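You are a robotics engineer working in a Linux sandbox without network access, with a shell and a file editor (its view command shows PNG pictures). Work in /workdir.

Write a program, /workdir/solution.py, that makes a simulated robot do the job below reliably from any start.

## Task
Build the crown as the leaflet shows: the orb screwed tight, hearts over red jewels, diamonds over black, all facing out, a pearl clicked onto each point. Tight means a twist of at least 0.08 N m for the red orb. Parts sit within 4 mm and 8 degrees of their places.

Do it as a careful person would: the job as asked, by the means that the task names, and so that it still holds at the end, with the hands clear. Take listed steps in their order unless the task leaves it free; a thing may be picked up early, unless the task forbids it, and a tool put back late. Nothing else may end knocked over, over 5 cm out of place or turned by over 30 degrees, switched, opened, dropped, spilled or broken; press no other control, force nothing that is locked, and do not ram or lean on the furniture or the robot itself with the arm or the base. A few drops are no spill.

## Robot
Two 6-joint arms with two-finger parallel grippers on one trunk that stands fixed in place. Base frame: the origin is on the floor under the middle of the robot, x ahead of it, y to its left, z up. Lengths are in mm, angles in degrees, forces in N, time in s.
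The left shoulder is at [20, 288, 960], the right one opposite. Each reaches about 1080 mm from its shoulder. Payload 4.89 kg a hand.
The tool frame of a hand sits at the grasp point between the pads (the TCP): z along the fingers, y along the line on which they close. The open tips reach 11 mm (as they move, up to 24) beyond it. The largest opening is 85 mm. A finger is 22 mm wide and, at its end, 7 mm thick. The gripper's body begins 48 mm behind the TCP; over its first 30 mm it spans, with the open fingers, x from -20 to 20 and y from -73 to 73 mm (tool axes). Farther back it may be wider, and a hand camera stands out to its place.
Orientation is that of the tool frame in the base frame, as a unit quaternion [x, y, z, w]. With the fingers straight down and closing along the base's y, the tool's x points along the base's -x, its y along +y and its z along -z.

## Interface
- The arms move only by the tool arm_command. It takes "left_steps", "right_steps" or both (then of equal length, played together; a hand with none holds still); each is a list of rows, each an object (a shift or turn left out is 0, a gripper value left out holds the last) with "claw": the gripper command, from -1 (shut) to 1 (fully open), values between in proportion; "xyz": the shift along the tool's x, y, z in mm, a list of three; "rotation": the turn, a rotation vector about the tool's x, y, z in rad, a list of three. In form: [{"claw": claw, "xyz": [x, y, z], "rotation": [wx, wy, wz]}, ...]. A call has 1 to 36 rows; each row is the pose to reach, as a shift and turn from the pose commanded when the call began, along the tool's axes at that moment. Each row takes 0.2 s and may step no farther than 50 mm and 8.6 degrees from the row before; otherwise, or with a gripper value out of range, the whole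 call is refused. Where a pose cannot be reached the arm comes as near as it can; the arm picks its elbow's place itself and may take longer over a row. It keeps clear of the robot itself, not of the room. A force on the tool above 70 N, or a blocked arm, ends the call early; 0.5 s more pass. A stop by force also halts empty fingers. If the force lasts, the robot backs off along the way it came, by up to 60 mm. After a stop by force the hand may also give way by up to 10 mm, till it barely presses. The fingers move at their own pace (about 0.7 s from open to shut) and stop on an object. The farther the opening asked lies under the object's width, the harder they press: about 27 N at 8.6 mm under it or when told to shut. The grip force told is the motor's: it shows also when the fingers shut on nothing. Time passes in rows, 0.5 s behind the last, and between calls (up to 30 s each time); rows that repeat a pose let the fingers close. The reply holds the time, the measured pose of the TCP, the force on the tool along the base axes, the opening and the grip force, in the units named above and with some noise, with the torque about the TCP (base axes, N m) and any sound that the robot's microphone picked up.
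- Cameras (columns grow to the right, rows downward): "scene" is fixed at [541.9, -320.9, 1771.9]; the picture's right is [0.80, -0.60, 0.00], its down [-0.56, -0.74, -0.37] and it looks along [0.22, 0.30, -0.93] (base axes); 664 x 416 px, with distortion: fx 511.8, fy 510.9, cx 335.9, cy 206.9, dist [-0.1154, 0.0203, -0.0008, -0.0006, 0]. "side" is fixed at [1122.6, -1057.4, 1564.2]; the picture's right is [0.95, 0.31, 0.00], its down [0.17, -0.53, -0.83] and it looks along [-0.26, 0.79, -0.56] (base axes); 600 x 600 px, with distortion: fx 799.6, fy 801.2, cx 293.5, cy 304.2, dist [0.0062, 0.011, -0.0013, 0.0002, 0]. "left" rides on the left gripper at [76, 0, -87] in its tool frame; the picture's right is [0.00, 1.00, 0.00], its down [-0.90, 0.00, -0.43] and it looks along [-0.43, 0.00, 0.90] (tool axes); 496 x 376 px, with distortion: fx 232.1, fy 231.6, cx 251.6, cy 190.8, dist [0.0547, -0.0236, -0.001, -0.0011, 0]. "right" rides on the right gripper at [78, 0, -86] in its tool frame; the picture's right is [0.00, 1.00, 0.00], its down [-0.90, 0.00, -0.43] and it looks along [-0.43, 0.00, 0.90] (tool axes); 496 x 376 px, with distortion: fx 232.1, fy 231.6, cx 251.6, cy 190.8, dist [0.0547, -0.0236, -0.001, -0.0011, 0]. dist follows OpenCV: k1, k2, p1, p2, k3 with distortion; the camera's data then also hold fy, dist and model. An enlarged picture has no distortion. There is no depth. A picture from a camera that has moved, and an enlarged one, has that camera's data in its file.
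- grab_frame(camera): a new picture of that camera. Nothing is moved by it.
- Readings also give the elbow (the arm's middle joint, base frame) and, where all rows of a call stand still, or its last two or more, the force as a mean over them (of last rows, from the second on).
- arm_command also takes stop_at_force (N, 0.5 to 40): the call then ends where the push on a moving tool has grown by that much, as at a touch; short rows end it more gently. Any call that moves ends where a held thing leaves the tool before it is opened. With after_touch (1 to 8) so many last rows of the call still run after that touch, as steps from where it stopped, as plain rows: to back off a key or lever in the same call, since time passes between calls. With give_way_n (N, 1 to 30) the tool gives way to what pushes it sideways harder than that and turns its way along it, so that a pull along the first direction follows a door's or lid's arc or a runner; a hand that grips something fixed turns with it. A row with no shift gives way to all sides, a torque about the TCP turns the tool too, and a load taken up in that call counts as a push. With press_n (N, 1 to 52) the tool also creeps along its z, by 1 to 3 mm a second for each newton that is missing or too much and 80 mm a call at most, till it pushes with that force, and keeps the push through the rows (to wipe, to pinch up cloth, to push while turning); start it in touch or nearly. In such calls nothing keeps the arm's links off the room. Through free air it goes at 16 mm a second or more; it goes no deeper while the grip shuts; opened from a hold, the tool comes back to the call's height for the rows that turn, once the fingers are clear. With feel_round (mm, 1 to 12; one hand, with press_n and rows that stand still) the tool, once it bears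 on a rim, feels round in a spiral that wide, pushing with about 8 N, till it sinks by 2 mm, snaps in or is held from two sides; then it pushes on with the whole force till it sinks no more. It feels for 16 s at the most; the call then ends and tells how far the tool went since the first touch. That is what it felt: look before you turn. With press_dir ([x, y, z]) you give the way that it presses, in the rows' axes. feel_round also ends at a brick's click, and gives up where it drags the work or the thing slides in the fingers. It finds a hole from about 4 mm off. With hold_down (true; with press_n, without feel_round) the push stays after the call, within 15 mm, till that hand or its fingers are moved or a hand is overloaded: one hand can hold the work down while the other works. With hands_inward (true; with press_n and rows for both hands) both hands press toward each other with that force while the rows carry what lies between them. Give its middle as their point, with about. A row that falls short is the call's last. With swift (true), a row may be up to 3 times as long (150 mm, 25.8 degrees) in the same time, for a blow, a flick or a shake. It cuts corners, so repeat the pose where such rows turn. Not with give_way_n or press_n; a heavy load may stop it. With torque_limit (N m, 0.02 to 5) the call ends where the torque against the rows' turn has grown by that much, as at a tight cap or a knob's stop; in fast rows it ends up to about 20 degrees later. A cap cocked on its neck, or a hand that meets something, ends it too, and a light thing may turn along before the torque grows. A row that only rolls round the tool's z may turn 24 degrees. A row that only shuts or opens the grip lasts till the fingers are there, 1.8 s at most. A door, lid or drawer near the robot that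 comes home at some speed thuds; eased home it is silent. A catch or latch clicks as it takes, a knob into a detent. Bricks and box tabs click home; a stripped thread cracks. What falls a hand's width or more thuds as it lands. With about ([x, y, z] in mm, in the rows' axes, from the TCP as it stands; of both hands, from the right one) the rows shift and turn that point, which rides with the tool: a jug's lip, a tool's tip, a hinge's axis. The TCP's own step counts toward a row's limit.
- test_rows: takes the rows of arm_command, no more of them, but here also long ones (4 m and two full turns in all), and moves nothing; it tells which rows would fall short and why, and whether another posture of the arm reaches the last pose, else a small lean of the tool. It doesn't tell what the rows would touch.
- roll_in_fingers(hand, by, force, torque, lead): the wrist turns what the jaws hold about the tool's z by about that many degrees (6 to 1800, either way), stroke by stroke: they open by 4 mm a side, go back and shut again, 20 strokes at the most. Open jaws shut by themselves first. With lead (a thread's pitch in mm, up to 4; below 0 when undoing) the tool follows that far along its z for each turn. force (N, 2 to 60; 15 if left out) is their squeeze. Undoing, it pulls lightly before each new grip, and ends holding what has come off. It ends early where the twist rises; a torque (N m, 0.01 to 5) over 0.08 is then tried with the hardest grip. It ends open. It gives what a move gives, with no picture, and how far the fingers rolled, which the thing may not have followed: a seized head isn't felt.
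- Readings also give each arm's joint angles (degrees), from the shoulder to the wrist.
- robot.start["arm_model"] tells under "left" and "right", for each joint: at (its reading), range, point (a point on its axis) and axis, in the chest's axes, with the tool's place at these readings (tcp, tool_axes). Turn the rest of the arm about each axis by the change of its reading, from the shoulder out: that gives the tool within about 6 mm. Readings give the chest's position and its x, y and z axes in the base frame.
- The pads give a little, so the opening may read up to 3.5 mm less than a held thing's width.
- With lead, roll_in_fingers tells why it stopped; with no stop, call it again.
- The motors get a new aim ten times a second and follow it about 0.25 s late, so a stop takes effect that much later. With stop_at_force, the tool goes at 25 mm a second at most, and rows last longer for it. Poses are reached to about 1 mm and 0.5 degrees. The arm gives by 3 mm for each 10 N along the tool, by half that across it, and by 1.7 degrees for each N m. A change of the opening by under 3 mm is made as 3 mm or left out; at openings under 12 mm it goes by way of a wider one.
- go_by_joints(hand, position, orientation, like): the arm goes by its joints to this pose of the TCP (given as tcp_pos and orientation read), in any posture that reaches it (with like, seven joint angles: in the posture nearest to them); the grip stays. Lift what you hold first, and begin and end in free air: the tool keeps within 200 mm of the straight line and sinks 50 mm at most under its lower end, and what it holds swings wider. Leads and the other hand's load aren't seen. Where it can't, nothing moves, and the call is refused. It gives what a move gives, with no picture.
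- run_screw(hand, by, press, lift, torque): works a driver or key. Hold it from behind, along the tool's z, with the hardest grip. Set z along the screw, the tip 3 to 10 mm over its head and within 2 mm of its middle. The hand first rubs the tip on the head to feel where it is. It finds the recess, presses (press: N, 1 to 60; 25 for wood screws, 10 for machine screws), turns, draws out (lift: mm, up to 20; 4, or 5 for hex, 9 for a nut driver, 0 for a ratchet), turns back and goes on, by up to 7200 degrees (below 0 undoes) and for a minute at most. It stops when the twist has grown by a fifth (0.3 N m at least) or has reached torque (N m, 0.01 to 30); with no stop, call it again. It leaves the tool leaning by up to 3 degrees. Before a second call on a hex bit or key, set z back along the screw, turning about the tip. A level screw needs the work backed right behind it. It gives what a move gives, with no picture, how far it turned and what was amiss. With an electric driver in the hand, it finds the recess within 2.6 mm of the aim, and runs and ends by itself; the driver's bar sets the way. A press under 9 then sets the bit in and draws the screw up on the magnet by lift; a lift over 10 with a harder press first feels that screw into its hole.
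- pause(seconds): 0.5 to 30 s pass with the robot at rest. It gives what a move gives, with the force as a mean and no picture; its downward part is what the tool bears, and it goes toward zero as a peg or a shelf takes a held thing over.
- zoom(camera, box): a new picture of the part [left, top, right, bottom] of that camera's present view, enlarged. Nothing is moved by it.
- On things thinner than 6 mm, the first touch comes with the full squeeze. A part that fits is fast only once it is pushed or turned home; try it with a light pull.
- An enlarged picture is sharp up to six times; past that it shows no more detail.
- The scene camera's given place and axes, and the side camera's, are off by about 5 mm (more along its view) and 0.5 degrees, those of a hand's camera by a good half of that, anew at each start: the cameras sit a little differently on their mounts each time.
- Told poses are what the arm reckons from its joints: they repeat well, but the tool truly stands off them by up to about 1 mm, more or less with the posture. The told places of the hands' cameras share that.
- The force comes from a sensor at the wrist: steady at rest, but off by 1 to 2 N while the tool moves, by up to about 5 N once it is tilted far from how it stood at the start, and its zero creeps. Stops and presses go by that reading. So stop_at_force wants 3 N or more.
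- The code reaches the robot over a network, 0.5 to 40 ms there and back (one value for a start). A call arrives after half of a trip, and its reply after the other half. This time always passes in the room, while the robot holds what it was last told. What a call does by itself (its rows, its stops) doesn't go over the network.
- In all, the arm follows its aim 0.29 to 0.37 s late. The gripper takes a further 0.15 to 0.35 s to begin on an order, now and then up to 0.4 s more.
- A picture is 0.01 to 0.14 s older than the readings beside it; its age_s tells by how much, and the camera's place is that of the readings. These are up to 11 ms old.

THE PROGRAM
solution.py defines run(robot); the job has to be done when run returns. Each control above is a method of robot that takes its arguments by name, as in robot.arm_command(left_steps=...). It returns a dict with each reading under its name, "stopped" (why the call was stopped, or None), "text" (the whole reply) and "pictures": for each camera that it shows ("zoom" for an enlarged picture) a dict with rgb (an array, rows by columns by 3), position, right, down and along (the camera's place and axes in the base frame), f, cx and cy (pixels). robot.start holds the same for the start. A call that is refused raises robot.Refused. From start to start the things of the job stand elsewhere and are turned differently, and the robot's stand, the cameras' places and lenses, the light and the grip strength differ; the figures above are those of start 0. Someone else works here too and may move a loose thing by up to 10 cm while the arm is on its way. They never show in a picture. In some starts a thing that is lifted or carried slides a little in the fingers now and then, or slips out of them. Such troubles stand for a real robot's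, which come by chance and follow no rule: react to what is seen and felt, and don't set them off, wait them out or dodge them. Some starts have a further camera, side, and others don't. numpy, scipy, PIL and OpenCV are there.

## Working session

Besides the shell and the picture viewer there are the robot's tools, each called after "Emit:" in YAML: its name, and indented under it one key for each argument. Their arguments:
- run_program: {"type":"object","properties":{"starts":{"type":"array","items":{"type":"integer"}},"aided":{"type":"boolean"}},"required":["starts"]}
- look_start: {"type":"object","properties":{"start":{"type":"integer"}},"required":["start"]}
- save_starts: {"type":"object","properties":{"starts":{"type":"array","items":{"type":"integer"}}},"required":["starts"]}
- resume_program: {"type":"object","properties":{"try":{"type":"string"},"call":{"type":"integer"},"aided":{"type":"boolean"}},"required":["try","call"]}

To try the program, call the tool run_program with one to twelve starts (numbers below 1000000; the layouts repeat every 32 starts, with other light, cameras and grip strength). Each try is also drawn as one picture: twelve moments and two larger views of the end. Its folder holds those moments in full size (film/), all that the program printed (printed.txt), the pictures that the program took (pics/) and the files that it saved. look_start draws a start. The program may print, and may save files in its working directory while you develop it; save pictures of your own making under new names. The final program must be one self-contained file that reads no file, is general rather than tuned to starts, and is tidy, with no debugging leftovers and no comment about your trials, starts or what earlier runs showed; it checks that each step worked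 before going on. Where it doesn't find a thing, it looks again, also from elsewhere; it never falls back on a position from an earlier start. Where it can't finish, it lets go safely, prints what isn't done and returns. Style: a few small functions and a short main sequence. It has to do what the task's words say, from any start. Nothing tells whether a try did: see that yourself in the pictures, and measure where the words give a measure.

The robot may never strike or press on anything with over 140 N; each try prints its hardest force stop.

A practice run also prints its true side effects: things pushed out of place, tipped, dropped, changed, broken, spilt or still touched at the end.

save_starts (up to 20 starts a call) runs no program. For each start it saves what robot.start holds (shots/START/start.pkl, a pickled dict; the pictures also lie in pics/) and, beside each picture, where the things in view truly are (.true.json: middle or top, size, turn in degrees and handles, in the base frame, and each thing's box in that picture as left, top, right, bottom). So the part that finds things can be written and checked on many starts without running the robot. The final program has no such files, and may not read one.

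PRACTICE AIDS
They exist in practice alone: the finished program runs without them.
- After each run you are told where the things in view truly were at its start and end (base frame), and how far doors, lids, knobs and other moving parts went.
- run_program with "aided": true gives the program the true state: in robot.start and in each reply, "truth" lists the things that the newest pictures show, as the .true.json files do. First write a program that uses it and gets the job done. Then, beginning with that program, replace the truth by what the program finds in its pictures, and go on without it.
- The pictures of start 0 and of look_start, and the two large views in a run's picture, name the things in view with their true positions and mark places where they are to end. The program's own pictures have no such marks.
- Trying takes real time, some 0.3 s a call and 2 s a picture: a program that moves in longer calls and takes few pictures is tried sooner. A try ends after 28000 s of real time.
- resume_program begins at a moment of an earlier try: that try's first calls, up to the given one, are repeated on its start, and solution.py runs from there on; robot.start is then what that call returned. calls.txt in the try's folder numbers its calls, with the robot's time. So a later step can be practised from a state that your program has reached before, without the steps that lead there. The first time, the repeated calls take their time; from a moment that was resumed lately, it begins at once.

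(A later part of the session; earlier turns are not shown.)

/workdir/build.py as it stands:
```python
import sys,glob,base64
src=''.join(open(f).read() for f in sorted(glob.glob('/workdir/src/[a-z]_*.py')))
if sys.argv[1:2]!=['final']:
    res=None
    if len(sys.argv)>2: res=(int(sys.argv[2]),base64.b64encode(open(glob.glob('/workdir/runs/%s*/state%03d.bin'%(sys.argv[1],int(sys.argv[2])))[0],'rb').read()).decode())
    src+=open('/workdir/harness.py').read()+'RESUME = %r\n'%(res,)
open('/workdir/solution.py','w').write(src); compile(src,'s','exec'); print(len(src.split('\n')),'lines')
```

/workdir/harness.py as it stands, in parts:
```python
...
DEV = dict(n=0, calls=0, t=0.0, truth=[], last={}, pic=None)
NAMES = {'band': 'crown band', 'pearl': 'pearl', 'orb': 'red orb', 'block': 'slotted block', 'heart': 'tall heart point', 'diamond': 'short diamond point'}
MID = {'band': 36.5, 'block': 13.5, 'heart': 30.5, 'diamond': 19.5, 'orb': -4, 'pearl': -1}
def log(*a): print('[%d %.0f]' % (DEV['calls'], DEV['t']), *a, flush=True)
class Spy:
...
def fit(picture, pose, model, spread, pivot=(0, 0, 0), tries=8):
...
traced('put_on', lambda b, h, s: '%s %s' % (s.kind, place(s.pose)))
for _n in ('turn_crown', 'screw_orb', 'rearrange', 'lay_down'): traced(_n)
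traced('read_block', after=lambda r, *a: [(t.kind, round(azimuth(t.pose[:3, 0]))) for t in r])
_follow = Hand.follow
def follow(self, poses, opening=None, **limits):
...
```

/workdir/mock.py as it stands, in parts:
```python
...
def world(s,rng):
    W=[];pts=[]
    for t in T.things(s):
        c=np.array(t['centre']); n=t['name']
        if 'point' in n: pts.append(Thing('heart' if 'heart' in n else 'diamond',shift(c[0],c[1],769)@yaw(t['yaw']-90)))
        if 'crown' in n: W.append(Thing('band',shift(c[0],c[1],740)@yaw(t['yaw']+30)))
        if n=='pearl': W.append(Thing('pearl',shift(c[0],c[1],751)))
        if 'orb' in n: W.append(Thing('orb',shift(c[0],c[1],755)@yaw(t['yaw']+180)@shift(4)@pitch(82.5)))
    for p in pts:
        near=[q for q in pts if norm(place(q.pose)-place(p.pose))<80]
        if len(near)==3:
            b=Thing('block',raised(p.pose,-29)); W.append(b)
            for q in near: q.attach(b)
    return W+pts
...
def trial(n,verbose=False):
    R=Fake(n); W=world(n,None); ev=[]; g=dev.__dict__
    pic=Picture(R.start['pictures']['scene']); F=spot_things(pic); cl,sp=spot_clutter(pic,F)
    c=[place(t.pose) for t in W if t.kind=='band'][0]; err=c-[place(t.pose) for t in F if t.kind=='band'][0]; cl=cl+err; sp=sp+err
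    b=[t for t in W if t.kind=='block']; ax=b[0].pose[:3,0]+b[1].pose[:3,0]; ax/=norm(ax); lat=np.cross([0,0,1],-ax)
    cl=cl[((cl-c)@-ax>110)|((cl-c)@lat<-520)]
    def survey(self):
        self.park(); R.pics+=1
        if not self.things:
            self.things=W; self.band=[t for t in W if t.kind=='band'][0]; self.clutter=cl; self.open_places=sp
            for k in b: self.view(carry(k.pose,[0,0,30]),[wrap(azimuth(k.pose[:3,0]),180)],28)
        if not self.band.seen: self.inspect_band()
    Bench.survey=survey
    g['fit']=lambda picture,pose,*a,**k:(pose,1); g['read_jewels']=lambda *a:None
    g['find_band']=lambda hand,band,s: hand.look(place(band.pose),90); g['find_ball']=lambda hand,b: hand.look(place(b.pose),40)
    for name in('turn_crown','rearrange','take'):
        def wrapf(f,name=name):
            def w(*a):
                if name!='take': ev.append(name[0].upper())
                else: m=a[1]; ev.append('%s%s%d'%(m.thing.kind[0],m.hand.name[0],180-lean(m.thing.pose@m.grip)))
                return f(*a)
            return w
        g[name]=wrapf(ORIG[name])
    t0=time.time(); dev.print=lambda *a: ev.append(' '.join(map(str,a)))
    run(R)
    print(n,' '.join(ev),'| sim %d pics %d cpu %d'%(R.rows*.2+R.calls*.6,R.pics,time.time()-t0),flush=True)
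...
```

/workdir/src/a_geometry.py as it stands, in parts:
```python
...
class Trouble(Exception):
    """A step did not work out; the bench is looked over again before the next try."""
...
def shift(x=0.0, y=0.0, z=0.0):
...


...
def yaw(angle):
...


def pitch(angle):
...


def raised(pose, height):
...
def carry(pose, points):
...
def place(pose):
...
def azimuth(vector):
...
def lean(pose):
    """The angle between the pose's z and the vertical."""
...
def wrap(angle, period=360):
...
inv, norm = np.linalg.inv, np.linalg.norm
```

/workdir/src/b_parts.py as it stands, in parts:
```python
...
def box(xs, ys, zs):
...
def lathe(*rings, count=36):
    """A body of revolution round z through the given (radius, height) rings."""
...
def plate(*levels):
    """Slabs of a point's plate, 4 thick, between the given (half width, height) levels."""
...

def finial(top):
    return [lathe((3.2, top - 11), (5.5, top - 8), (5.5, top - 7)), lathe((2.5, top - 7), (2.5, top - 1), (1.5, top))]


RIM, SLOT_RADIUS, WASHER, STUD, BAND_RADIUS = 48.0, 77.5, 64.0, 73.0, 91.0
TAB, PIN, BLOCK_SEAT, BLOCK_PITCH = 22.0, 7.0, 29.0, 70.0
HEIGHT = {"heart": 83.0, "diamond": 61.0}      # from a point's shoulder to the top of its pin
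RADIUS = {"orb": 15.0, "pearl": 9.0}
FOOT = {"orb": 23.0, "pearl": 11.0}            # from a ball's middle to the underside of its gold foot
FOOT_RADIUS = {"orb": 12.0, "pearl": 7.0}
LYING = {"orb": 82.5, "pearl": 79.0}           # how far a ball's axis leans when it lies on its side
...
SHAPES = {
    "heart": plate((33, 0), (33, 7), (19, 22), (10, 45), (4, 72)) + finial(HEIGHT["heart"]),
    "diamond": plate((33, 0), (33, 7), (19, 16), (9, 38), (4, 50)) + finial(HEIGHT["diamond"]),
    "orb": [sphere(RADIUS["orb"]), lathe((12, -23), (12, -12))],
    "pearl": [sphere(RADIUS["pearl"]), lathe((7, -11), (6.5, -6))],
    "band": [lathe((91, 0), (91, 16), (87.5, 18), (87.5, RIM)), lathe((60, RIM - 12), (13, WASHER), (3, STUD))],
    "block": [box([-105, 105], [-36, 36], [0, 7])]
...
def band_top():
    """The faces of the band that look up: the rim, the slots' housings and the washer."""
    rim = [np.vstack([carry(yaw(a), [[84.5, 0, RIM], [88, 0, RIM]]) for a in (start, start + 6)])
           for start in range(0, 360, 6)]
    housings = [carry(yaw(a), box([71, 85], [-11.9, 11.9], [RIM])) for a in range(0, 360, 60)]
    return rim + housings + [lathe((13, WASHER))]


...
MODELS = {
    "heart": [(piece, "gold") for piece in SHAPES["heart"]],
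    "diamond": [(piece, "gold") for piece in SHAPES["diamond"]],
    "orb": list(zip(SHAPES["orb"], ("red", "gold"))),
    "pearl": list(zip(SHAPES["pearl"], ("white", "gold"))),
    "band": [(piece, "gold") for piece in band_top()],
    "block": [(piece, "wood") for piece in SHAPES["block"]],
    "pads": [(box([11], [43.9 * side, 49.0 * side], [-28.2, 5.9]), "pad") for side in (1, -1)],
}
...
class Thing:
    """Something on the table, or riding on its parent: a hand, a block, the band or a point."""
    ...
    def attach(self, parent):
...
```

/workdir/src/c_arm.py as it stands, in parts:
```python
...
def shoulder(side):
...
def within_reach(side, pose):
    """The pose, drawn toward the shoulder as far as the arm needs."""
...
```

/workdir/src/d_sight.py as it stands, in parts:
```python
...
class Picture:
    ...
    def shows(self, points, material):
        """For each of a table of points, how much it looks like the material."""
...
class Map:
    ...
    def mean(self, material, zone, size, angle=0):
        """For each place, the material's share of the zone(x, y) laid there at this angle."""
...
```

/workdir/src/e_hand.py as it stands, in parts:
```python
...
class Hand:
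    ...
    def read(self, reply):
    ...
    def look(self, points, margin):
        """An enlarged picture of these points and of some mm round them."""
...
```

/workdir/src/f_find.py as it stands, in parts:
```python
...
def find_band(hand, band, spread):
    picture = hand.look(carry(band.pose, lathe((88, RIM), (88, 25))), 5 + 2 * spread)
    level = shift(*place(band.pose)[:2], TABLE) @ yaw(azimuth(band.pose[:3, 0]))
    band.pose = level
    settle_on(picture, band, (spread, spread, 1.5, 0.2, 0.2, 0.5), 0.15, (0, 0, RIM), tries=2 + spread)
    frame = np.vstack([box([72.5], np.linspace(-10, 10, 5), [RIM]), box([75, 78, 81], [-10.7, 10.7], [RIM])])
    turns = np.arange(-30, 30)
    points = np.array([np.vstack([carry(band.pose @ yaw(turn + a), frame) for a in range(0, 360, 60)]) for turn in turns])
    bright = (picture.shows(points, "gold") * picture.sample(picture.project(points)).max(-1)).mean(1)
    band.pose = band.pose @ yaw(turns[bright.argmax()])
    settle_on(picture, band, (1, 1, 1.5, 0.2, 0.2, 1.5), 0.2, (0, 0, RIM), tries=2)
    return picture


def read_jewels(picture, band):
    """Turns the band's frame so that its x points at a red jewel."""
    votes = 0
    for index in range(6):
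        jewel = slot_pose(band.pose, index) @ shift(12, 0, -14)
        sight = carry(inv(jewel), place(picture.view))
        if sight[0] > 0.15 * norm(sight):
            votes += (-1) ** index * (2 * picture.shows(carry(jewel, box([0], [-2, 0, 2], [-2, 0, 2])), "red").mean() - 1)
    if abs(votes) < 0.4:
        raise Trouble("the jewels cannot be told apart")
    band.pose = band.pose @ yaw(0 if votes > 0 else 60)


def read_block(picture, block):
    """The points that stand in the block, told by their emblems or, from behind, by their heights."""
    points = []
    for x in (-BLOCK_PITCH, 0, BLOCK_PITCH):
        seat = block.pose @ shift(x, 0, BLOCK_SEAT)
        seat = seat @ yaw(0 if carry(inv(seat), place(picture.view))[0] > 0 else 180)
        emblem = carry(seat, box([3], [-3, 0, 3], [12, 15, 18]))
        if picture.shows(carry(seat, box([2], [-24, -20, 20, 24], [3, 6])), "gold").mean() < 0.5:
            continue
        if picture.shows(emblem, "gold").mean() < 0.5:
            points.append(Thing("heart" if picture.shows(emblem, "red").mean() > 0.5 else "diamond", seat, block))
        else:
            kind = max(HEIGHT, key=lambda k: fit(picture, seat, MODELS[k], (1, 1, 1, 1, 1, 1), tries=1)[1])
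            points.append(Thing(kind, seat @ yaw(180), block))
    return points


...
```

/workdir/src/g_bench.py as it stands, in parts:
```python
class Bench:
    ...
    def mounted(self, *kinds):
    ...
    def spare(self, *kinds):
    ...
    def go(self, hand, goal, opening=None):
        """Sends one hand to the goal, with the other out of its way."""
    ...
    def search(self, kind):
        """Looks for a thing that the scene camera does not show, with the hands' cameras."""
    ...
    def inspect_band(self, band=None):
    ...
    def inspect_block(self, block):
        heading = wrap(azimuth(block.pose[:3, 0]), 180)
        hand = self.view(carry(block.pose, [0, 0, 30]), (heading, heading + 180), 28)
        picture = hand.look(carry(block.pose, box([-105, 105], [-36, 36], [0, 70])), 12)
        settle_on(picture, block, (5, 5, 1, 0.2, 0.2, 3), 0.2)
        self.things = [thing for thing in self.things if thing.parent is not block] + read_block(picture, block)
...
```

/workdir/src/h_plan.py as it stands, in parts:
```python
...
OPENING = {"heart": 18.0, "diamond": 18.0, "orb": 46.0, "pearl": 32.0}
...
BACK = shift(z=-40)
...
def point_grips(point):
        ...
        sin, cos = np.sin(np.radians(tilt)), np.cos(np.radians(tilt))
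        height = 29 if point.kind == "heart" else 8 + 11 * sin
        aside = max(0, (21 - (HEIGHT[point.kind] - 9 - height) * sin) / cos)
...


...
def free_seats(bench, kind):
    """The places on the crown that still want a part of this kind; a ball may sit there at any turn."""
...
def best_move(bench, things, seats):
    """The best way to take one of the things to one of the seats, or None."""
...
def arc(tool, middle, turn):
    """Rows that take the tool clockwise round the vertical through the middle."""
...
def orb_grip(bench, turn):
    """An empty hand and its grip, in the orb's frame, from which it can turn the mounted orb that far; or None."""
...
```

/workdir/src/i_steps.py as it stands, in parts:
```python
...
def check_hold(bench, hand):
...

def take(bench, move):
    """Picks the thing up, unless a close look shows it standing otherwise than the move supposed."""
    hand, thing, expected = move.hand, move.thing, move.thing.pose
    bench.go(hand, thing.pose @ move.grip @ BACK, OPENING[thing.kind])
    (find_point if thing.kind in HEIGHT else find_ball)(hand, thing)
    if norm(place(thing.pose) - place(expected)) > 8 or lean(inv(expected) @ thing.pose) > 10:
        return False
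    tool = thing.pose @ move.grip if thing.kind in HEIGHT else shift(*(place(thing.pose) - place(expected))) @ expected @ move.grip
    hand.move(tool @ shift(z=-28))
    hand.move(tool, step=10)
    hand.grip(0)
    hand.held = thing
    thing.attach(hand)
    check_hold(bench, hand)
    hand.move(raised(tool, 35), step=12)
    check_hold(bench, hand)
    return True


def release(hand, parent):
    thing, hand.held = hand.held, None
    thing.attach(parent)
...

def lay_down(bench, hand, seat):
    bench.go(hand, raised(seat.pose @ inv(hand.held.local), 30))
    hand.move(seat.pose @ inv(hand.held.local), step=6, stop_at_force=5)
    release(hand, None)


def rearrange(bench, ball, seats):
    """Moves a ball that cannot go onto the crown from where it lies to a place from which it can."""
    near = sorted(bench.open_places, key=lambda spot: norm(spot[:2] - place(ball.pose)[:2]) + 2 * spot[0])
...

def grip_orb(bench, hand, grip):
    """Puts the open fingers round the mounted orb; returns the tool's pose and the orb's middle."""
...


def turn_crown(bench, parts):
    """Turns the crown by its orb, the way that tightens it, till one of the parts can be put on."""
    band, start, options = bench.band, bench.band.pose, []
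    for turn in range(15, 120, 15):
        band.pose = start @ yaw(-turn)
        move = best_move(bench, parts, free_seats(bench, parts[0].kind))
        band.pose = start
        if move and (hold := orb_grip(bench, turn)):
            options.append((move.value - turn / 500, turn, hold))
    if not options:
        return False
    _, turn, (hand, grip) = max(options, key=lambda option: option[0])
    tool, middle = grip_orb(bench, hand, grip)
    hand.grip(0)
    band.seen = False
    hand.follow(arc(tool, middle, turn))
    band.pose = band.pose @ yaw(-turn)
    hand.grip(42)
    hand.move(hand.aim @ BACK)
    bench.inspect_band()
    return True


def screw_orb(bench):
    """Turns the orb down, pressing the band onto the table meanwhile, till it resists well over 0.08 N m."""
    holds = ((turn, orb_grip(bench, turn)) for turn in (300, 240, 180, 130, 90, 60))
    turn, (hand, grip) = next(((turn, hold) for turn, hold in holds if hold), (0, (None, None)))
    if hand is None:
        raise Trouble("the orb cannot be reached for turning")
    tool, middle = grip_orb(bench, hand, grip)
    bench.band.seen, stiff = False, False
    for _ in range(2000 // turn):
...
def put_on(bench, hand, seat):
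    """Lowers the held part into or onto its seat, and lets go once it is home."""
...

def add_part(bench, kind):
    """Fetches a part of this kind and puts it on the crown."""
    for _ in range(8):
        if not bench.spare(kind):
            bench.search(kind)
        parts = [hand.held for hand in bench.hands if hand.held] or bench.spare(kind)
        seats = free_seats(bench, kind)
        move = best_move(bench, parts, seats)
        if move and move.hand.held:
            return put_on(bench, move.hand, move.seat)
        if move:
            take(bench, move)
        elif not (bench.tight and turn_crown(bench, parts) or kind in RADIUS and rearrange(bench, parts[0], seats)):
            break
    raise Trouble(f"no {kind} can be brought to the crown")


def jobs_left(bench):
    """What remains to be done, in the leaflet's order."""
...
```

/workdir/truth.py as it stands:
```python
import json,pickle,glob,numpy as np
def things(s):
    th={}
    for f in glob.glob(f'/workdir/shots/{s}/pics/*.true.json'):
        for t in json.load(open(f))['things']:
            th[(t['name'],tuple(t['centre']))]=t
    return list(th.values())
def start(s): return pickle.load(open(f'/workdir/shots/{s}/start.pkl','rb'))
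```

View /workdir/v/a.png

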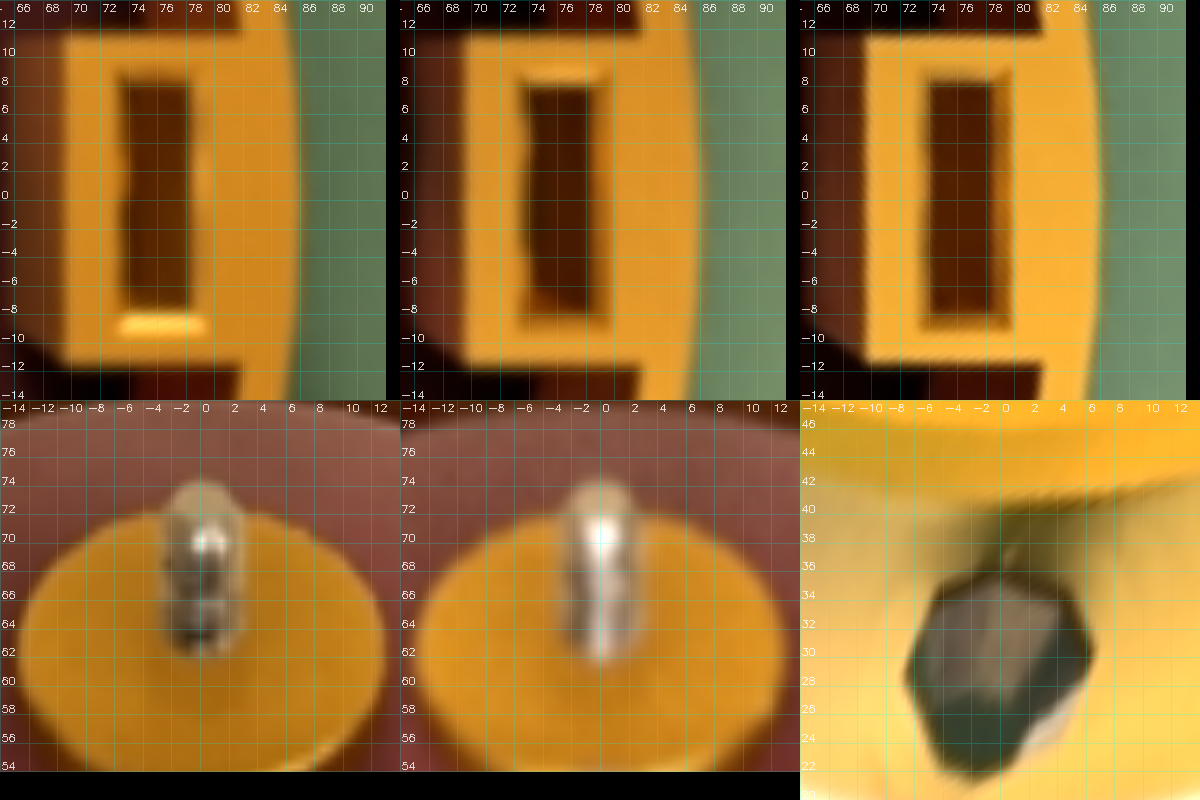

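```bash
cd /workdir; cat > ed.py <<'E'
import re,glob
def sub(f,a,b,n=1):
    f=glob.glob('/workdir/src/%s_*.py'%f)[0] if len(f)==1 else f; s=open(f).read(); assert s.count(a)>=1,('missing',a); assert n!=1 or s.count(a)==1,('many',a); open(f,'w').write(s.replace(a,b))
def fn(f,name,new):
    """replace a whole top-level function or method (new text must carry the right indentation)"""
    f=glob.glob('/workdir/src/%s_*.py'%f)[0]; s=open(f).read()
    m=re.search(r'^( *)def %s\(.*\n(?:(?:\1 +.*|)\n)*'%name,s,re.M); assert m,name
    old=m.group(0); tail=old[len(old.rstrip('\n')):]
    open(f,'w').write(s[:m.start()]+(new.strip('\n')+tail if new.strip() else '')+s[m.end():])
E
python3 - <<'E'
from ed import *
fn('b','finial','''
def finial(top):
    return [lathe((3.6, top - 11.3), (5.5, top - 8.2), (5.5, top - 6.5)), lathe((2.5, top - 6.5), (2.5, top - 0.6), (1.9, top))]
''')
sub('b','48.0, 77.5, 64.0, 73.0, 91.0','46.0, 76.0, 63.5, 72.5, 91.0')
sub('b','22.0, 7.0, 29.0, 70.0','20.0, 6.5, 27.0, 70.0')
sub('b','{"heart": 83.0, "diamond": 61.0}','{"heart": 84.5, "diamond": 62.5}')
sub('b','{"orb": 15.0, "pearl": 9.0}','{"orb": 14.9, "pearl": 9.0}')
sub('b','{"orb": 23.0, "pearl": 11.0}','{"orb": 23.8, "pearl": 11.0}')
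sub('b','plate((33, 0), (33, 7), (19, 22), (10, 45), (4, 72))','plate((32.8, 0), (32.8, 5.8), (19.2, 22), (9.6, 46.7), (3.6, 73.2))')
sub('b','plate((33, 0), (33, 7), (19, 16), (9, 38), (4, 50))','plate((32.8, 0), (32.8, 5.8), (19.2, 15), (8.9, 34.8), (3.6, 51.2))')
sub('b','lathe((12, -23), (12, -12))','lathe((11.8, -FOOT["orb"]), (11.8, -13))')
sub('b','lathe((7, -11), (6.5, -6))','lathe((6.5, -FOOT["pearl"]), (7.1, -6))')
sub('b','(87.5, 18), (87.5, RIM)','(86, 18), (86, RIM)')
sub('b','[[84.5, 0, RIM], [88, 0, RIM]]','[[82.9, 0, RIM], [86.1, 0, RIM]]')
sub('b','box([71, 85], [-11.9, 11.9], [RIM])','box([69.5, 83.4], [-11.5, 11.5], [RIM])')
sub('b','lathe((13, WASHER))]','lathe((12.9, WASHER))]')
sub('b','[43.9 * side, 49.0 * side], [-28.2, 5.9]','[44.25 * side, 49.35 * side], [-26.35, 7.9]')
sub('f','lathe((88, RIM), (88, 25))','lathe((88, RIM), (88, 22))')
sub('f','box([72.5], np.linspace(-10, 10, 5), [RIM]), box([75, 78, 81], [-10.7, 10.7], [RIM])','box([71], np.linspace(-10, 10, 5), [RIM]), box([73.5, 76.5, 79.5], [-10.4, 10.4], [RIM])')
sub('f','shift(12, 0, -14)','shift(12, 0, -16)')
fn('f','read_block','''
def read_block(picture, block):
    """The points that stand in the block: their outlines tell their kind, their emblems the way they face."""
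    points = []
    for x in (-BLOCK_PITCH, 0, BLOCK_PITCH):
        seat = block.pose @ shift(x, 0, BLOCK_SEAT)
        seat = seat @ yaw(0 if carry(inv(seat), place(picture.view))[0] > 0 else 180)
        fits = {kind: fit(picture, seat, MODELS[kind], (1.5, 1.5, 0.5, 1, 1, 1), tries=2) for kind in HEIGHT}
        kind = max(fits, key=lambda kind: fits[kind][1])
        pose, share = fits[kind]
        if share > 0.3:
            plain = picture.shows(carry(pose, box([3], [-3, 0, 3], [11, 14, 17])), "gold").mean() > 0.5
            points.append(Thing(kind, seat @ yaw(180 * plain), block))
    return points
''')
sub('g','(heading, heading + 180), 28)','[heading + turn for turn in (-35, 35, 145, 215)], 40)')
sub('g','box([-105, 105], [-36, 36], [0, 70])), 12)','box([-105, 105], [-36, 36], [0])), 12)')
sub('g','picture = hand.look(carry(block.pose, box([-105, 105], [-36, 36], [0])), 12)','picture = hand.look(carry(block.pose, np.r_[SHAPES["block"][0], box([-BLOCK_PITCH, BLOCK_PITCH], [0], [112])]), 12)')
sub('h','height = 29 if point.kind == "heart" else 8 + 11 * sin','height = 31 if point.kind == "heart" else 9 + 11 * sin')
fn('i','take','''
def take(bench, move):
    """Picks the thing up, unless a close look shows it standing otherwise than the move supposed."""
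    hand, thing, expected = move.hand, move.thing, move.thing.pose
    bench.go(hand, within_reach(hand.side, raised(thing.pose @ move.grip @ BACK, 25 * (thing.kind in HEIGHT))), OPENING[thing.kind])
    (find_point if thing.kind in HEIGHT else find_ball)(hand, thing)
    if norm(place(thing.pose) - place(expected)) > 12 or lean(inv(expected) @ thing.pose) > 10:
        return False
    tool = thing.pose @ move.grip if thing.kind in HEIGHT else shift(*(place(thing.pose) - place(expected))) @ expected @ move.grip
    hand.move(tool @ BACK)
    if hand.move(tool, step=8, stop_at_force=8):
        hand.move(tool @ BACK)
        raise Trouble(f"the fingers meet something on their way to the {thing.kind}")
    hand.grip(0)
    hand.held = thing
    thing.attach(hand)
    check_hold(bench, hand)
    hand.move(raised(tool, 35), step=12)
    check_hold(bench, hand)
    return True
''')
fn('i','lay_down','''
def lay_down(bench, hand, seat):
    tool = seat.pose @ inv(hand.held.local)
    bench.go(hand, raised(tool, 20))
    check_hold(bench, hand)
    hand.move(raised(tool, -1.5), step=4, stop_at_force=4)
    release(hand, None)
''')
fn('i','rearrange','''
def rearrange(bench, ball):
    """Moves a ball to an open place near both hands, and stands it on its foot if the hand can turn that far."""
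    spots = sorted(bench.open_places, key=lambda spot: max(norm(spot - shoulder(side)) for side in (1, -1))
                   + 0.3 * norm(spot - place(ball.pose)))
    standing = [shift(z=FOOT[ball.kind]) @ yaw(turn) for turn in range(0, 360, 20)]
    lying = [shift(z=RADIUS[ball.kind]) @ yaw(turn) @ pitch(LYING[ball.kind]) @ yaw(roll)
             for turn in (150, 180, 210) for roll in (0, -15, 15)]
    for rests, spot in itertools.product((standing, lying), spots[:40:5]):
        move = best_move(bench, [ball], [Thing(ball.kind, shift(*spot) @ rest) for rest in rests])
        if move:
            if move.hand.held or take(bench, move):
                lay_down(bench, move.hand, move.seat)
            return True
    return False
''')
fn('i','turn_crown','''
def turn_crown(bench, parts):
    """Turns the crown by its orb, the way that tightens it, toward where one of the parts can be put on."""
    band, start, values = bench.band, bench.band.pose, {}
    for turn in range(15, 360, 15):
        band.pose = start @ yaw(-turn)
        move = best_move(bench, parts, free_seats(bench, parts[0].kind))
        band.pose = start
        if move:
            values[turn] = move.value - turn / 300
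        elif values:
            break
    if not values:
        return False
    turn, hand, tool, middle = grip_orb(bench, range(max(values, key=values.get), 0, -15))
    hand.grip(0)
    band.seen = False
    hand.follow(arc(tool, middle, turn))
    band.pose = band.pose @ yaw(-turn)
    hand.grip(42)
    hand.move(hand.aim @ BACK)
    bench.inspect_band()
    return True
''')
fn('i','grip_orb','''
def grip_orb(bench, turns):
    """Puts open fingers round the mounted orb, for the first of these turns that a hand can make in one stroke."""
    orb = bench.mounted("orb")[0]
    for turn in turns:
        if hold := orb_grip(bench, turn):
            hand, grip = hold
            bench.go(hand, shift(*place(orb.pose)) @ grip @ BACK, 42)
            find_band(hand, bench.band, 3)
            hand.move(shift(*place(orb.pose)) @ grip, step=12)
            return turn, hand, hand.aim, place(orb.pose)
    raise Trouble("the orb cannot be reached for turning")
''')
sub('i','''    holds = ((turn, orb_grip(bench, turn)) for turn in (300, 240, 180, 130, 90, 60))
    turn, (hand, grip) = next(((turn, hold) for turn, hold in holds if hold), (0, (None, None)))
    if hand is None:
        raise Trouble("the orb cannot be reached for turning")
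    tool, middle = grip_orb(bench, hand, grip)
''','''    turn, hand, tool, middle = grip_orb(bench, (300, 240, 180, 130, 90, 60))
''')
fn('i','add_part','''
def add_part(bench, kind):
    """Fetches a part of this kind and puts it on the crown."""
    for _ in range(10):
        if not bench.spare(kind):
            bench.search(kind)
        held = [hand.held for hand in bench.hands if hand.held]
        upright = held or [part for part in bench.spare(kind) if lean(part.pose) < 20]
        move = best_move(bench, upright, free_seats(bench, kind))
        if move and held:
            return put_on(bench, move.hand, move.seat)
        if move:
            take(bench, move)
        elif not (upright and bench.tight and turn_crown(bench, upright)
                  or kind in RADIUS and any(rearrange(bench, ball) for ball in held or bench.spare(kind))):
            break
    raise Trouble(f"no {kind} can be brought to the crown")
''')
sub('/workdir/harness.py',"def log(*a): print('[%d %.0f]' % (DEV['calls'], DEV['t']), *a, flush=True)","_print = print\ndef log(*a): _print('[%d %.0f]' % (DEV['calls'], DEV['t']), *a, file=open('log.txt', 'a'), flush=True)\ndef print(*a): log('PRINT', *a); _print(*a)")
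sub('/workdir/harness.py',"'heart': 30.5, 'diamond': 19.5, 'orb': -4,","'heart': 32.25, 'diamond': 21.25, 'orb': -4.4,")
sub('/workdir/mock.py',"shift(c[0],c[1],769)","shift(c[0],c[1],767)")
sub('/workdir/mock.py',"raised(p.pose,-29)","raised(p.pose,-27)")
sub('/workdir/mock.py',"[wrap(azimuth(k.pose[:3,0]),180)],28)","[wrap(azimuth(k.pose[:3,0]),180)+t for t in(-35,35,145,215)],40)")
E
export OMP_NUM_THREADS=1; (timeout 550 python3 mock.py 0 2 4 6 8 10 12 14 16 18 20 22 24 26 28 30 > m0.txt 2>&1 & timeout 550 python3 mock.py 1 3 5 7 9 11 13 15 17 19 21 23 25 27 29 31 > m1.txt 2>&1; wait); cat m0.txt m1.txt | cut -c1-250
```

```text
0 R or30 ol14 hl30 hr30 T hl30 dl15 dr15 T dr15 pl15 pl15 pr15 pr15 pr15 pr30 Trouble: there is no free way for the right hand Not done: [] | sim 701 pics 76 cpu 18
2 R or30 ol14 hl30 hr30 T hl30 dr15 dl15 T dr15 pr15 pr15 pr14 pl15 pl30 T R Trouble: no pearl can be brought to the crown T R Trouble: no pearl can be brought to the crown T R Trouble: no pearl can be brought to the crown T R Trouble: no pearl can b
4 R or40 ol15 hl30 hl30 T hr30 dr15 dl15 T dr15 pl15 pr15 pl15 pr15 pr15 pl40 Not done: [] | sim 665 pics 75 cpu 15
6 R Trouble: no orb can be brought to the crown R Trouble: no orb can be brought to the crown R Trouble: no orb can be brought to the crown R Trouble: no orb can be brought to the crown R Trouble: no orb can be brought to the crown R Trouble: no orb 
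8 R or29 or14 hl30 hl30 T hr30 dl15 dl15 T dr15 pl15 pl15 pr15 pr15 pl15 pr30 Not done: [] | sim 654 pics 75 cpu 19
10 R or29 or14 hl29 hl29 T hr30 dr15 dl14 dl24 pl15 pr15 pl15 pl15 pr15 pr30 Not done: [] | sim 639 pics 73 cpu 15
12 R ol30 or15 hl30 hl30 hl49 dl15 dr15 dr15 pl15 pl15 pr15 pr15 pr15 pl15 Not done: [] | sim 639 pics 71 cpu 14
14 R ol45 or14 hr29 hl29 T hr49 dr14 dr19 T dl14 pr15 pl15 pl15 pr15 pl40 pr40 Not done: [] | sim 667 pics 75 cpu 17
16 R or45 or15 hl30 hr30 T hl39 dr15 dr15 dl15 pr15 pl15 pl15 pr15 pr15 pl30 Not done: [] | sim 640 pics 73 cpu 17
18 R or0 R or54 or15 hl30 hl30 hr30 dr15 dl15 dr19 pl15 pl15 pr15 pr15 pl15 pr15 Not done: [] | sim 637 pics 72 cpu 17
Traceback (most recent call last):
  File "/workdir/mock.py", line 77, in <module>
    try: trial(int(n))
         ~~~~~^^^^^^^^
  File "/workdir/mock.py", line 71, in trial
    run(R)
    ~~~^^^
  File "<string>", line 1089, in run
  File "<string>", line 685, in park
  File "<string>", line 503, in park
  File "<string>", line 498, in travel
dev.Trouble: there is no free way for the left hand
1 R ol30 ol15 hl30 hr30 hl30 dr15 dr15 dl15 pl15 pr15 pr15 pr15 pl15 pl15 Not done: [] | sim 623 pics 71 cpu 15
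3 R or29 or15 hl30 hr29 hl30 dr14 dr14 dr24 pl15 pr15 pl15 pr15 pl15 pl15 Not done: [] | sim 621 pics 71 cpu 17
5 R or45 or15 hl30 hl30 hr39 dl15 dr15 dr19 pl15 pr15 pr15 pl15 pr15 pr30 Not done: [] | sim 618 pics 71 cpu 21
7 R ol54 ol14 hl30 hr29 T hl30 dr14 dr14 dl15 pl15 pr15 pl15 pr15 pl30 pl40 Not done: [] | sim 654 pics 73 cpu 13
9 R ol54 ol15 hl30 T hl30 T hl50 dl15 dr19 T dl15 pr15 pl15 pl15 pl15 pl15 pr54 Not done: [] | sim 693 pics 77 cpu 19
11 R or45 ol15 hr30 hr30 hr30 dl15 dr15 dr15 pr15 pr15 pl15 pr15 pr30 pr30 Not done: [] | sim 616 pics 71 cpu 16
13 R or54 ol15 hl30 hr30 T hl30 dr15 dl15 dr19 pl15 pr15 pl15 pr15 pl15 pr30 Not done: [] | sim 674 pics 73 cpu 22
15 R or30 or14 hl30 hr30 T hl40 dr15 dr19 T T dl20 pr15 pl15 pr15 pr15 pl15 pr30 Not done: [] | sim 727 pics 77 cpu 30
17 R ol30 or15 hl30 hr29 T hl30 dr14 dl15 dr24 pr15 pl15 pr15 pl15 pl30 pr30 Not done: [] | sim 689 pics 73 cpu 25
19 R or54 ol15 hl30 hl30 T hr29 dr14 dl15 dl19 pr15 pl15 pr15 pl15 pl15 pr30 Not done: [] | sim 669 pics 73 cpu 14
21 R or29 or15 hl29 hl29 T hl49 dr15 dl14 T dl15 pl15 pl15 pr15 pr15 pl15 pr30 Not done: [] | sim 670 pics 75 cpu 17
23 R ol45 ol14 hl30 hl30 T hr29 dr14 dl24 T dr14 pl15 pl15 pr15 pl15 pr30 pl30 Not done: [] | sim 716 pics 75 cpu 20
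25 R or29 ol15 hl29 hr29 T hl29 dr14 dr14 dl14 pr15 pl15 pr15 pr15 pl0 pl29 Trouble: there is no free way for the left hand Not done: [] | sim 669 pics 74 cpu 18
27 R or54 or15 hl30 hl30 T hr30 dl15 dr19 T dr15 pl15 pr15 pr15 pr15 pr15 pl15 Not done: [] | sim 674 pics 75 cpu 18
29 R ol54 or15 hl30 hl30 T hr30 dr15 dr15 dr15 pr15 pl15 pr15 pl15 pr15 pr15 Not done: [] | sim 653 pics 73 cpu 23
31 R or54 or15 hl30 hl30 hl29 dr14 T dl15 T dr14 pl15 pl15 pr15 pl15 pl15 pl15 Not done: [] | sim 679 pics 75 cpu 24
```

```bash
cd /workdir; python3 build.py
```

```text
1194 lines
```

Emit:
run_program:
  starts: [33,67,36,37,41,43]
  aided: true

```text
start 33: the program ran to its end; ended at 197 s after 79 calls; force stops 0; side effects: none; picture: runs/016_start33/film.png
truly, at the start (base frame, mm): crown band middle [796.0, -54.0, 776.0], turned 123.0 degrees; tall heart point middle [748.0, 140.0, 799.0], turned -90.0 degrees; short diamond point middle [755.0, -276.0, 788.0], turned -86.0 degrees; tall heart point middle [888.0, 140.0, 799.0], turned -90.0 degrees; short diamond point middle [818.0, 140.0, 788.0], turned -90.0 degrees; tall heart point middle [895.0, -266.0, 799.0], turned -86.0 degrees; short diamond point middle [825.0, -271.0, 788.0], turned -86.0 degrees; pearl middle [929.0, 269.0, 750.0], turned -126.0 degrees; pearl middle [727.0, -349.0, 750.0], turned -100.0 degrees; pearl middle [951.0, 78.0, 750.0], turned -118.0 degrees; pearl middle [808.0, -480.0, 750.0], turned -83.0 degrees; pearl middle [698.0, 240.0, 750.0], turned 62.0 degrees; pearl middle [863.0, -369.0, 750.0], turned 79.0 degrees; red orb middle [752.0, 219.0, 754.0], turned -178.0 degrees; slotted block middle [818.0, 140.0, 753.0], turned -90.0 degrees; slotted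 block middle [825.0, -271.0, 753.0], turned -86.0 degrees
truly, at the end (base frame, mm): crown band middle [796.0, -54.0, 776.0], turned 123.0 degrees; tall heart point middle [748.0, 140.0, 799.0], turned -90.0 degrees; short diamond point middle [755.0, -276.0, 788.0], turned -86.0 degrees; tall heart point middle [888.0, 140.0, 799.0], turned -90.0 degrees; short diamond point middle [818.0, 140.0, 788.0], turned -90.0 degrees; tall heart point middle [895.0, -266.0, 799.0], turned -86.0 degrees; short diamond point middle [825.0, -271.0, 788.0], turned -86.0 degrees; pearl middle [929.0, 269.0, 750.0], turned -126.0 degrees; pearl middle [727.0, -349.0, 750.0], turned -100.0 degrees; pearl middle [951.0, 78.0, 750.0], turned -118.0 degrees; pearl middle [808.0, -480.0, 750.0], turned -83.0 degrees; pearl middle [698.0, 240.0, 750.0], turned 62.0 degrees; pearl middle [863.0, -369.0, 750.0], turned 79.0 degrees; red orb middle [670.0, 17.0, 759.0], turned 139.0 degrees
Trouble: the orb is not where it was expected
Trouble: the orb is not where it was expected
Trouble: the orb is not where it was expected
Trouble: the orb is not where it was expected
Trouble: the orb is not where it was expected
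Trouble: the orb is not where it was expected
Not done: ['orb', 'screw', 'heart', 'heart', 'heart', 'diamond', 'diamond', 'diamond', 'pearl', 'pearl', 'pearl', 'pearl', 'pearl', 'pearl']

start 67: the program ran to its end; ended at 678 s after 315 calls; force stops 0; side effects: crown point on the floor; crown pearl is still touched; picture: runs/016_start67/film.png
truly, at the start (base frame, mm): crown band middle [734.0, 4.0, 776.0], turned 162.0 degrees; tall heart point middle [729.0, 201.0, 799.0], turned -86.0 degrees; short diamond point middle [708.0, -166.0, 788.0], turned -97.0 degrees; tall heart point middle [869.0, 210.0, 799.0], turned -86.0 degrees; short diamond point middle [799.0, 206.0, 788.0], turned -86.0 degrees; tall heart point middle [847.0, -184.0, 799.0], turned -97.0 degrees; short diamond point middle [777.0, -175.0, 788.0], turned -97.0 degrees; pearl middle [848.0, 336.0, 750.0], turned 122.0 degrees; pearl middle [812.0, -364.0, 750.0], turned 85.0 degrees; pearl middle [650.0, 233.0, 750.0], turned -12.0 degrees; pearl middle [899.0, 44.0, 750.0], turned -33.0 degrees; pearl middle [751.0, 384.0, 750.0], turned 17.0 degrees; pearl middle [665.0, -331.0, 750.0], turned 151.0 degrees; red orb middle [951.0, -294.0, 754.0], turned 20.0 degrees; slotted block middle [799.0, 206.0, 753.0], turned -86.0 degrees; slotted block middle [777.0, -175.0, 753.0], turned -97.0 degrees
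truly, at the end (base frame, mm): crown band middle [736.0, 5.0, 776.0], turned 132.0 degrees; tall heart point middle [663.0, 28.0, 818.0], turned -108.0 degrees; short diamond point middle [468.0, -320.0, 4.0], turned 152.0 degrees; tall heart point middle [792.0, 56.0, 818.0], turned 133.0 degrees; short diamond point middle [719.0, 80.0, 807.0], turned -169.0 degrees; tall heart point middle [752.0, -70.0, 818.0], turned 12.0 degrees; short diamond point middle [808.0, -18.0, 807.0], turned 73.0 degrees; pearl middle [848.0, 336.0, 750.0], turned 122.0 degrees; pearl middle [812.0, -364.0, 750.0], turned 85.0 degrees; pearl middle [650.0, 233.0, 750.0], turned -12.0 degrees; pearl middle [899.0, 44.0, 750.0], turned -33.0 degrees; pearl middle [751.0, 384.0, 750.0], turned 17.0 degrees; pearl middle [381.0, -501.0, 1082.0], turned 153.0 degrees; red orb middle [736.0, 5.0, 823.0], turned 164.0 degrees
Trouble: the pearl does not go home
Trouble: the diamond is not where it was expected
Trouble: the diamond is not where it was expected
Trouble: the diamond is not where it was expected
Trouble: the diamond is not where it was expected
Trouble: the diamond is not where it was expected
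Not done: ['pearl', 'pearl', 'pearl', 'pearl', 'pearl', 'pearl']

start 36: the program ran to its end; ended at 115 s after 43 calls; force stops 0; side effects: none; picture: runs/016_start36/film.png
truly, at the start (base frame, mm): crown band middle [857.0, -75.0, 776.0], turned 2.0 degrees; tall heart point middle [762.0, 168.0, 799.0], turned -94.0 degrees; short diamond point middle [798.0, -240.0, 788.0], turned -90.0 degrees; tall heart point middle [902.0, 158.0, 799.0], turned -94.0 degrees; short diamond point middle [832.0, 163.0, 788.0], turned -94.0 degrees; tall heart point middle [938.0, -240.0, 799.0], turned -90.0 degrees; short diamond point middle [868.0, -240.0, 788.0], turned -90.0 degrees; pearl middle [717.0, 248.0, 750.0], turned -135.0 degrees; pearl middle [984.0, -357.0, 750.0], turned -121.0 degrees; pearl middle [936.0, 233.0, 750.0], turned 16.0 degrees; pearl middle [968.0, -436.0, 750.0], turned 148.0 degrees; pearl middle [1073.0, 243.0, 750.0], turned -150.0 degrees; pearl middle [864.0, -337.0, 750.0], turned 110.0 degrees; red orb middle [779.0, -417.0, 754.0], turned -20.0 degrees; rib section middle [738.0, -571.0, 754.0], turned -82.0 degrees; belly section middle [853.0, -570.0, 754.0], turned -78.0 degrees
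truly, at the end (base frame, mm): crown band middle [857.0, -75.0, 776.0], turned 2.0 degrees; tall heart point middle [762.0, 168.0, 799.0], turned -94.0 degrees; short diamond point middle [798.0, -240.0, 788.0], turned -90.0 degrees; tall heart point middle [902.0, 158.0, 799.0], turned -94.0 degrees; short diamond point middle [832.0, 163.0, 788.0], turned -94.0 degrees; tall heart point middle [938.0, -240.0, 799.0], turned -90.0 degrees; short diamond point middle [868.0, -240.0, 788.0], turned -90.0 degrees; pearl middle [717.0, 248.0, 750.0], turned -135.0 degrees; pearl middle [984.0, -357.0, 750.0], turned -121.0 degrees; pearl middle [936.0, 233.0, 750.0], turned 16.0 degrees; pearl middle [968.0, -436.0, 750.0], turned 148.0 degrees; pearl middle [1073.0, 243.0, 750.0], turned -150.0 degrees; pearl middle [864.0, -337.0, 750.0], turned 110.0 degrees; red orb middle [779.0, -417.0, 754.0], turned -20.0 degrees
Trouble: the orb is not where it was expected
Trouble: the orb is not where it was expected
Trouble: the orb is not where it was expected
Trouble: the orb is not where it was expected
Trouble: the orb is not where it was expected
Trouble: the orb is not where it was expected
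Not done: ['orb', 'screw', 'heart', 'heart', 'heart', 'diamond', 'diamond', 'diamond', 'pearl', 'pearl', 'pearl', 'pearl', 'pearl', 'pearl']

start 37: the program ran to its end; ended at 186 s after 77 calls; force stops 0; side effects: none; picture: runs/016_start37/film.png
truly, at the start (base frame, mm): crown band middle [769.0, -62.0, 776.0], turned -33.0 degrees; tall heart point middle [599.0, 19.0, 799.0], turned -33.0 degrees; short diamond point middle [881.0, -228.0, 788.0], turned -44.0 degrees; tall heart point middle [675.0, 136.0, 799.0], turned -33.0 degrees; short diamond point middle [637.0, 77.0, 788.0], turned -33.0 degrees; tall heart point middle [979.0, -128.0, 799.0], turned -44.0 degrees; short diamond point middle [930.0, -178.0, 788.0], turned -44.0 degrees; pearl middle [372.0, 47.0, 750.0], turned 140.0 degrees; pearl middle [547.0, -215.0, 750.0], turned 135.0 degrees; pearl middle [546.0, 127.0, 750.0], turned 69.0 degrees; pearl middle [803.0, -238.0, 750.0], turned -26.0 degrees; pearl middle [468.0, -22.0, 750.0], turned 170.0 degrees; pearl middle [1068.0, -321.0, 750.0], turned 30.0 degrees; red orb middle [558.0, -94.0, 754.0], turned 175.0 degrees; slotted block middle [637.0, 77.0, 753.0], turned -33.0 degrees
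truly, at the end (base frame, mm): crown band middle [769.0, -62.0, 776.0], turned -33.0 degrees; tall heart point middle [599.0, 19.0, 799.0], turned -33.0 degrees; short diamond point middle [881.0, -228.0, 788.0], turned -44.0 degrees; tall heart point middle [675.0, 136.0, 799.0], turned -33.0 degrees; short diamond point middle [637.0, 77.0, 788.0], turned -33.0 degrees; tall heart point middle [979.0, -128.0, 799.0], turned -44.0 degrees; short diamond point middle [930.0, -178.0, 788.0], turned -44.0 degrees; pearl middle [372.0, 47.0, 750.0], turned 140.0 degrees; pearl middle [547.0, -215.0, 750.0], turned 135.0 degrees; pearl middle [546.0, 127.0, 750.0], turned 69.0 degrees; pearl middle [803.0, -238.0, 750.0], turned -26.0 degrees; pearl middle [375.0, -54.0, 750.0], turned 173.0 degrees; pearl middle [1068.0, -321.0, 750.0], turned 30.0 degrees; red orb middle [416.0, -2.0, 759.0], turned -141.0 degrees
Trouble: the orb is not where it was expected
Trouble: the orb is not where it was expected
Trouble: the orb is not where it was expected
Trouble: the orb is not where it was expected
Trouble: the orb is not where it was expected
Trouble: the orb is not where it was expected
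Not done: ['orb', 'screw', 'heart', 'heart', 'heart', 'diamond', 'diamond', 'diamond', 'pearl', 'pearl', 'pearl', 'pearl', 'pearl', 'pearl']

start 41: the program ran to its end; ended at 638 s after 271 calls; force stops 0; side effects: none; picture: runs/016_start41/film.png
truly, at the start (base frame, mm): crown band middle [913.0, 133.0, 776.0], turned 175.0 degrees; tall heart point middle [783.0, 297.0, 799.0], turned -90.0 degrees; short diamond point middle [776.0, -114.0, 788.0], turned -84.0 degrees; tall heart point middle [923.0, 297.0, 799.0], turned -90.0 degrees; short diamond point middle [853.0, 297.0, 788.0], turned -90.0 degrees; tall heart point middle [915.0, -98.0, 799.0], turned -84.0 degrees; short diamond point middle [845.0, -106.0, 788.0], turned -84.0 degrees; pearl middle [787.0, 201.0, 750.0], turned 159.0 degrees; pearl middle [884.0, -19.0, 750.0], turned 25.0 degrees; pearl middle [840.0, 393.0, 750.0], turned -135.0 degrees; pearl middle [676.0, -157.0, 750.0], turned -68.0 degrees; pearl middle [772.0, 437.0, 750.0], turned -69.0 degrees; pearl middle [974.0, -225.0, 750.0], turned -137.0 degrees; red orb middle [718.0, 113.0, 754.0], turned -89.0 degrees; slotted block middle [845.0, -106.0, 753.0], turned -84.0 degrees; slotted block middle [853.0, 297.0, 753.0], turned -90.0 degrees
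truly, at the end (base frame, mm): crown band middle [921.0, 129.0, 776.0], turned -47.0 degrees; tall heart point middle [995.0, 107.0, 818.0], turned 73.0 degrees; short diamond point middle [848.0, 152.0, 807.0], turned -107.0 degrees; tall heart point middle [904.0, 204.0, 818.0], turned -167.0 degrees; short diamond point middle [908.0, 224.0, 761.0], turned -7.0 degrees; tall heart point middle [865.0, 77.0, 818.0], turned -47.0 degrees; short diamond point middle [846.0, -106.0, 788.0], turned -84.0 degrees; pearl middle [787.0, 201.0, 750.0], turned 159.0 degrees; pearl middle [884.0, -19.0, 750.0], turned 25.0 degrees; pearl middle [840.0, 393.0, 750.0], turned -135.0 degrees; pearl middle [676.0, -157.0, 750.0], turned -68.0 degrees; pearl middle [772.0, 437.0, 750.0], turned -69.0 degrees; pearl middle [974.0, -225.0, 750.0], turned -137.0 degrees; red orb middle [921.0, 129.0, 823.0], turned -79.0 degrees
Trouble: the orb is not where it was expected
Trouble: the diamond is not where it was expected
Trouble: the jewels cannot be told apart
Trouble: the jewels cannot be told apart
Trouble: the jewels cannot be told apart
Trouble: the jewels cannot be told apart
Not done: ['diamond', 'pearl', 'pearl', 'pearl', 'pearl', 'pearl', 'pearl']

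start 43: the program ran to its end; ended at 758 s after 386 calls; force stops 0; side effects: crown point is still touched; picture: runs/016_start43/film.png
truly, at the start (base frame, mm): crown band middle [778.0, -95.0, 776.0], turned 41.0 degrees; tall heart point middle [582.0, -9.0, 799.0], turned -32.0 degrees; short diamond point middle [752.0, -371.0, 788.0], turned -55.0 degrees; tall heart point middle [656.0, 110.0, 799.0], turned -32.0 degrees; short diamond point middle [619.0, 51.0, 788.0], turned -32.0 degrees; tall heart point middle [867.0, -292.0, 799.0], turned -55.0 degrees; short diamond point middle [809.0, -332.0, 788.0], turned -55.0 degrees; pearl middle [610.0, -179.0, 750.0], turned -41.0 degrees; pearl middle [971.0, -446.0, 750.0], turned -153.0 degrees; pearl middle [622.0, 212.0, 750.0], turned -101.0 degrees; pearl middle [1052.0, -355.0, 750.0], turned -123.0 degrees; pearl middle [676.0, -177.0, 750.0], turned 67.0 degrees; pearl middle [979.0, -93.0, 750.0], turned 95.0 degrees; red orb middle [527.0, -100.0, 754.0], turned 178.0 degrees; slotted block middle [619.0, 51.0, 753.0], turned -32.0 degrees; slotted block middle [809.0, -332.0, 753.0], turned -55.0 degrees
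truly, at the end (base frame, mm): crown band middle [781.0, -97.0, 776.0], turned 32.0 degrees; tall heart point middle [704.0, -99.0, 818.0], turned -88.0 degrees; short diamond point middle [745.0, -165.0, 807.0], turned -28.0 degrees; tall heart point middle [817.0, -30.0, 818.0], turned 152.0 degrees; short diamond point middle [741.0, -32.0, 807.0], turned -148.0 degrees; tall heart point middle [821.0, -162.0, 818.0], turned 32.0 degrees; short diamond point middle [366.0, -497.0, 1085.0], turned -1.0 degrees; pearl middle [610.0, -179.0, 750.0], turned -41.0 degrees; pearl middle [971.0, -446.0, 750.0], turned -153.0 degrees; pearl middle [622.0, 212.0, 750.0], turned -101.0 degrees; pearl middle [1052.0, -355.0, 750.0], turned -123.0 degrees; pearl middle [676.0, -177.0, 750.0], turned 67.0 degrees; pearl middle [979.0, -93.0, 750.0], turned 95.0 degrees; red orb middle [781.0, -97.0, 823.0], turned -177.0 degrees
Trouble: the diamond does not go home
Trouble: the diamond does not go home
Trouble: the diamond does not go home
Trouble: the diamond does not go home
Trouble: the diamond does not go home
Trouble: the diamond does not go home
Not done: ['diamond', 'pearl', 'pearl', 'pearl', 'pearl', 'pearl', 'pearl']
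```

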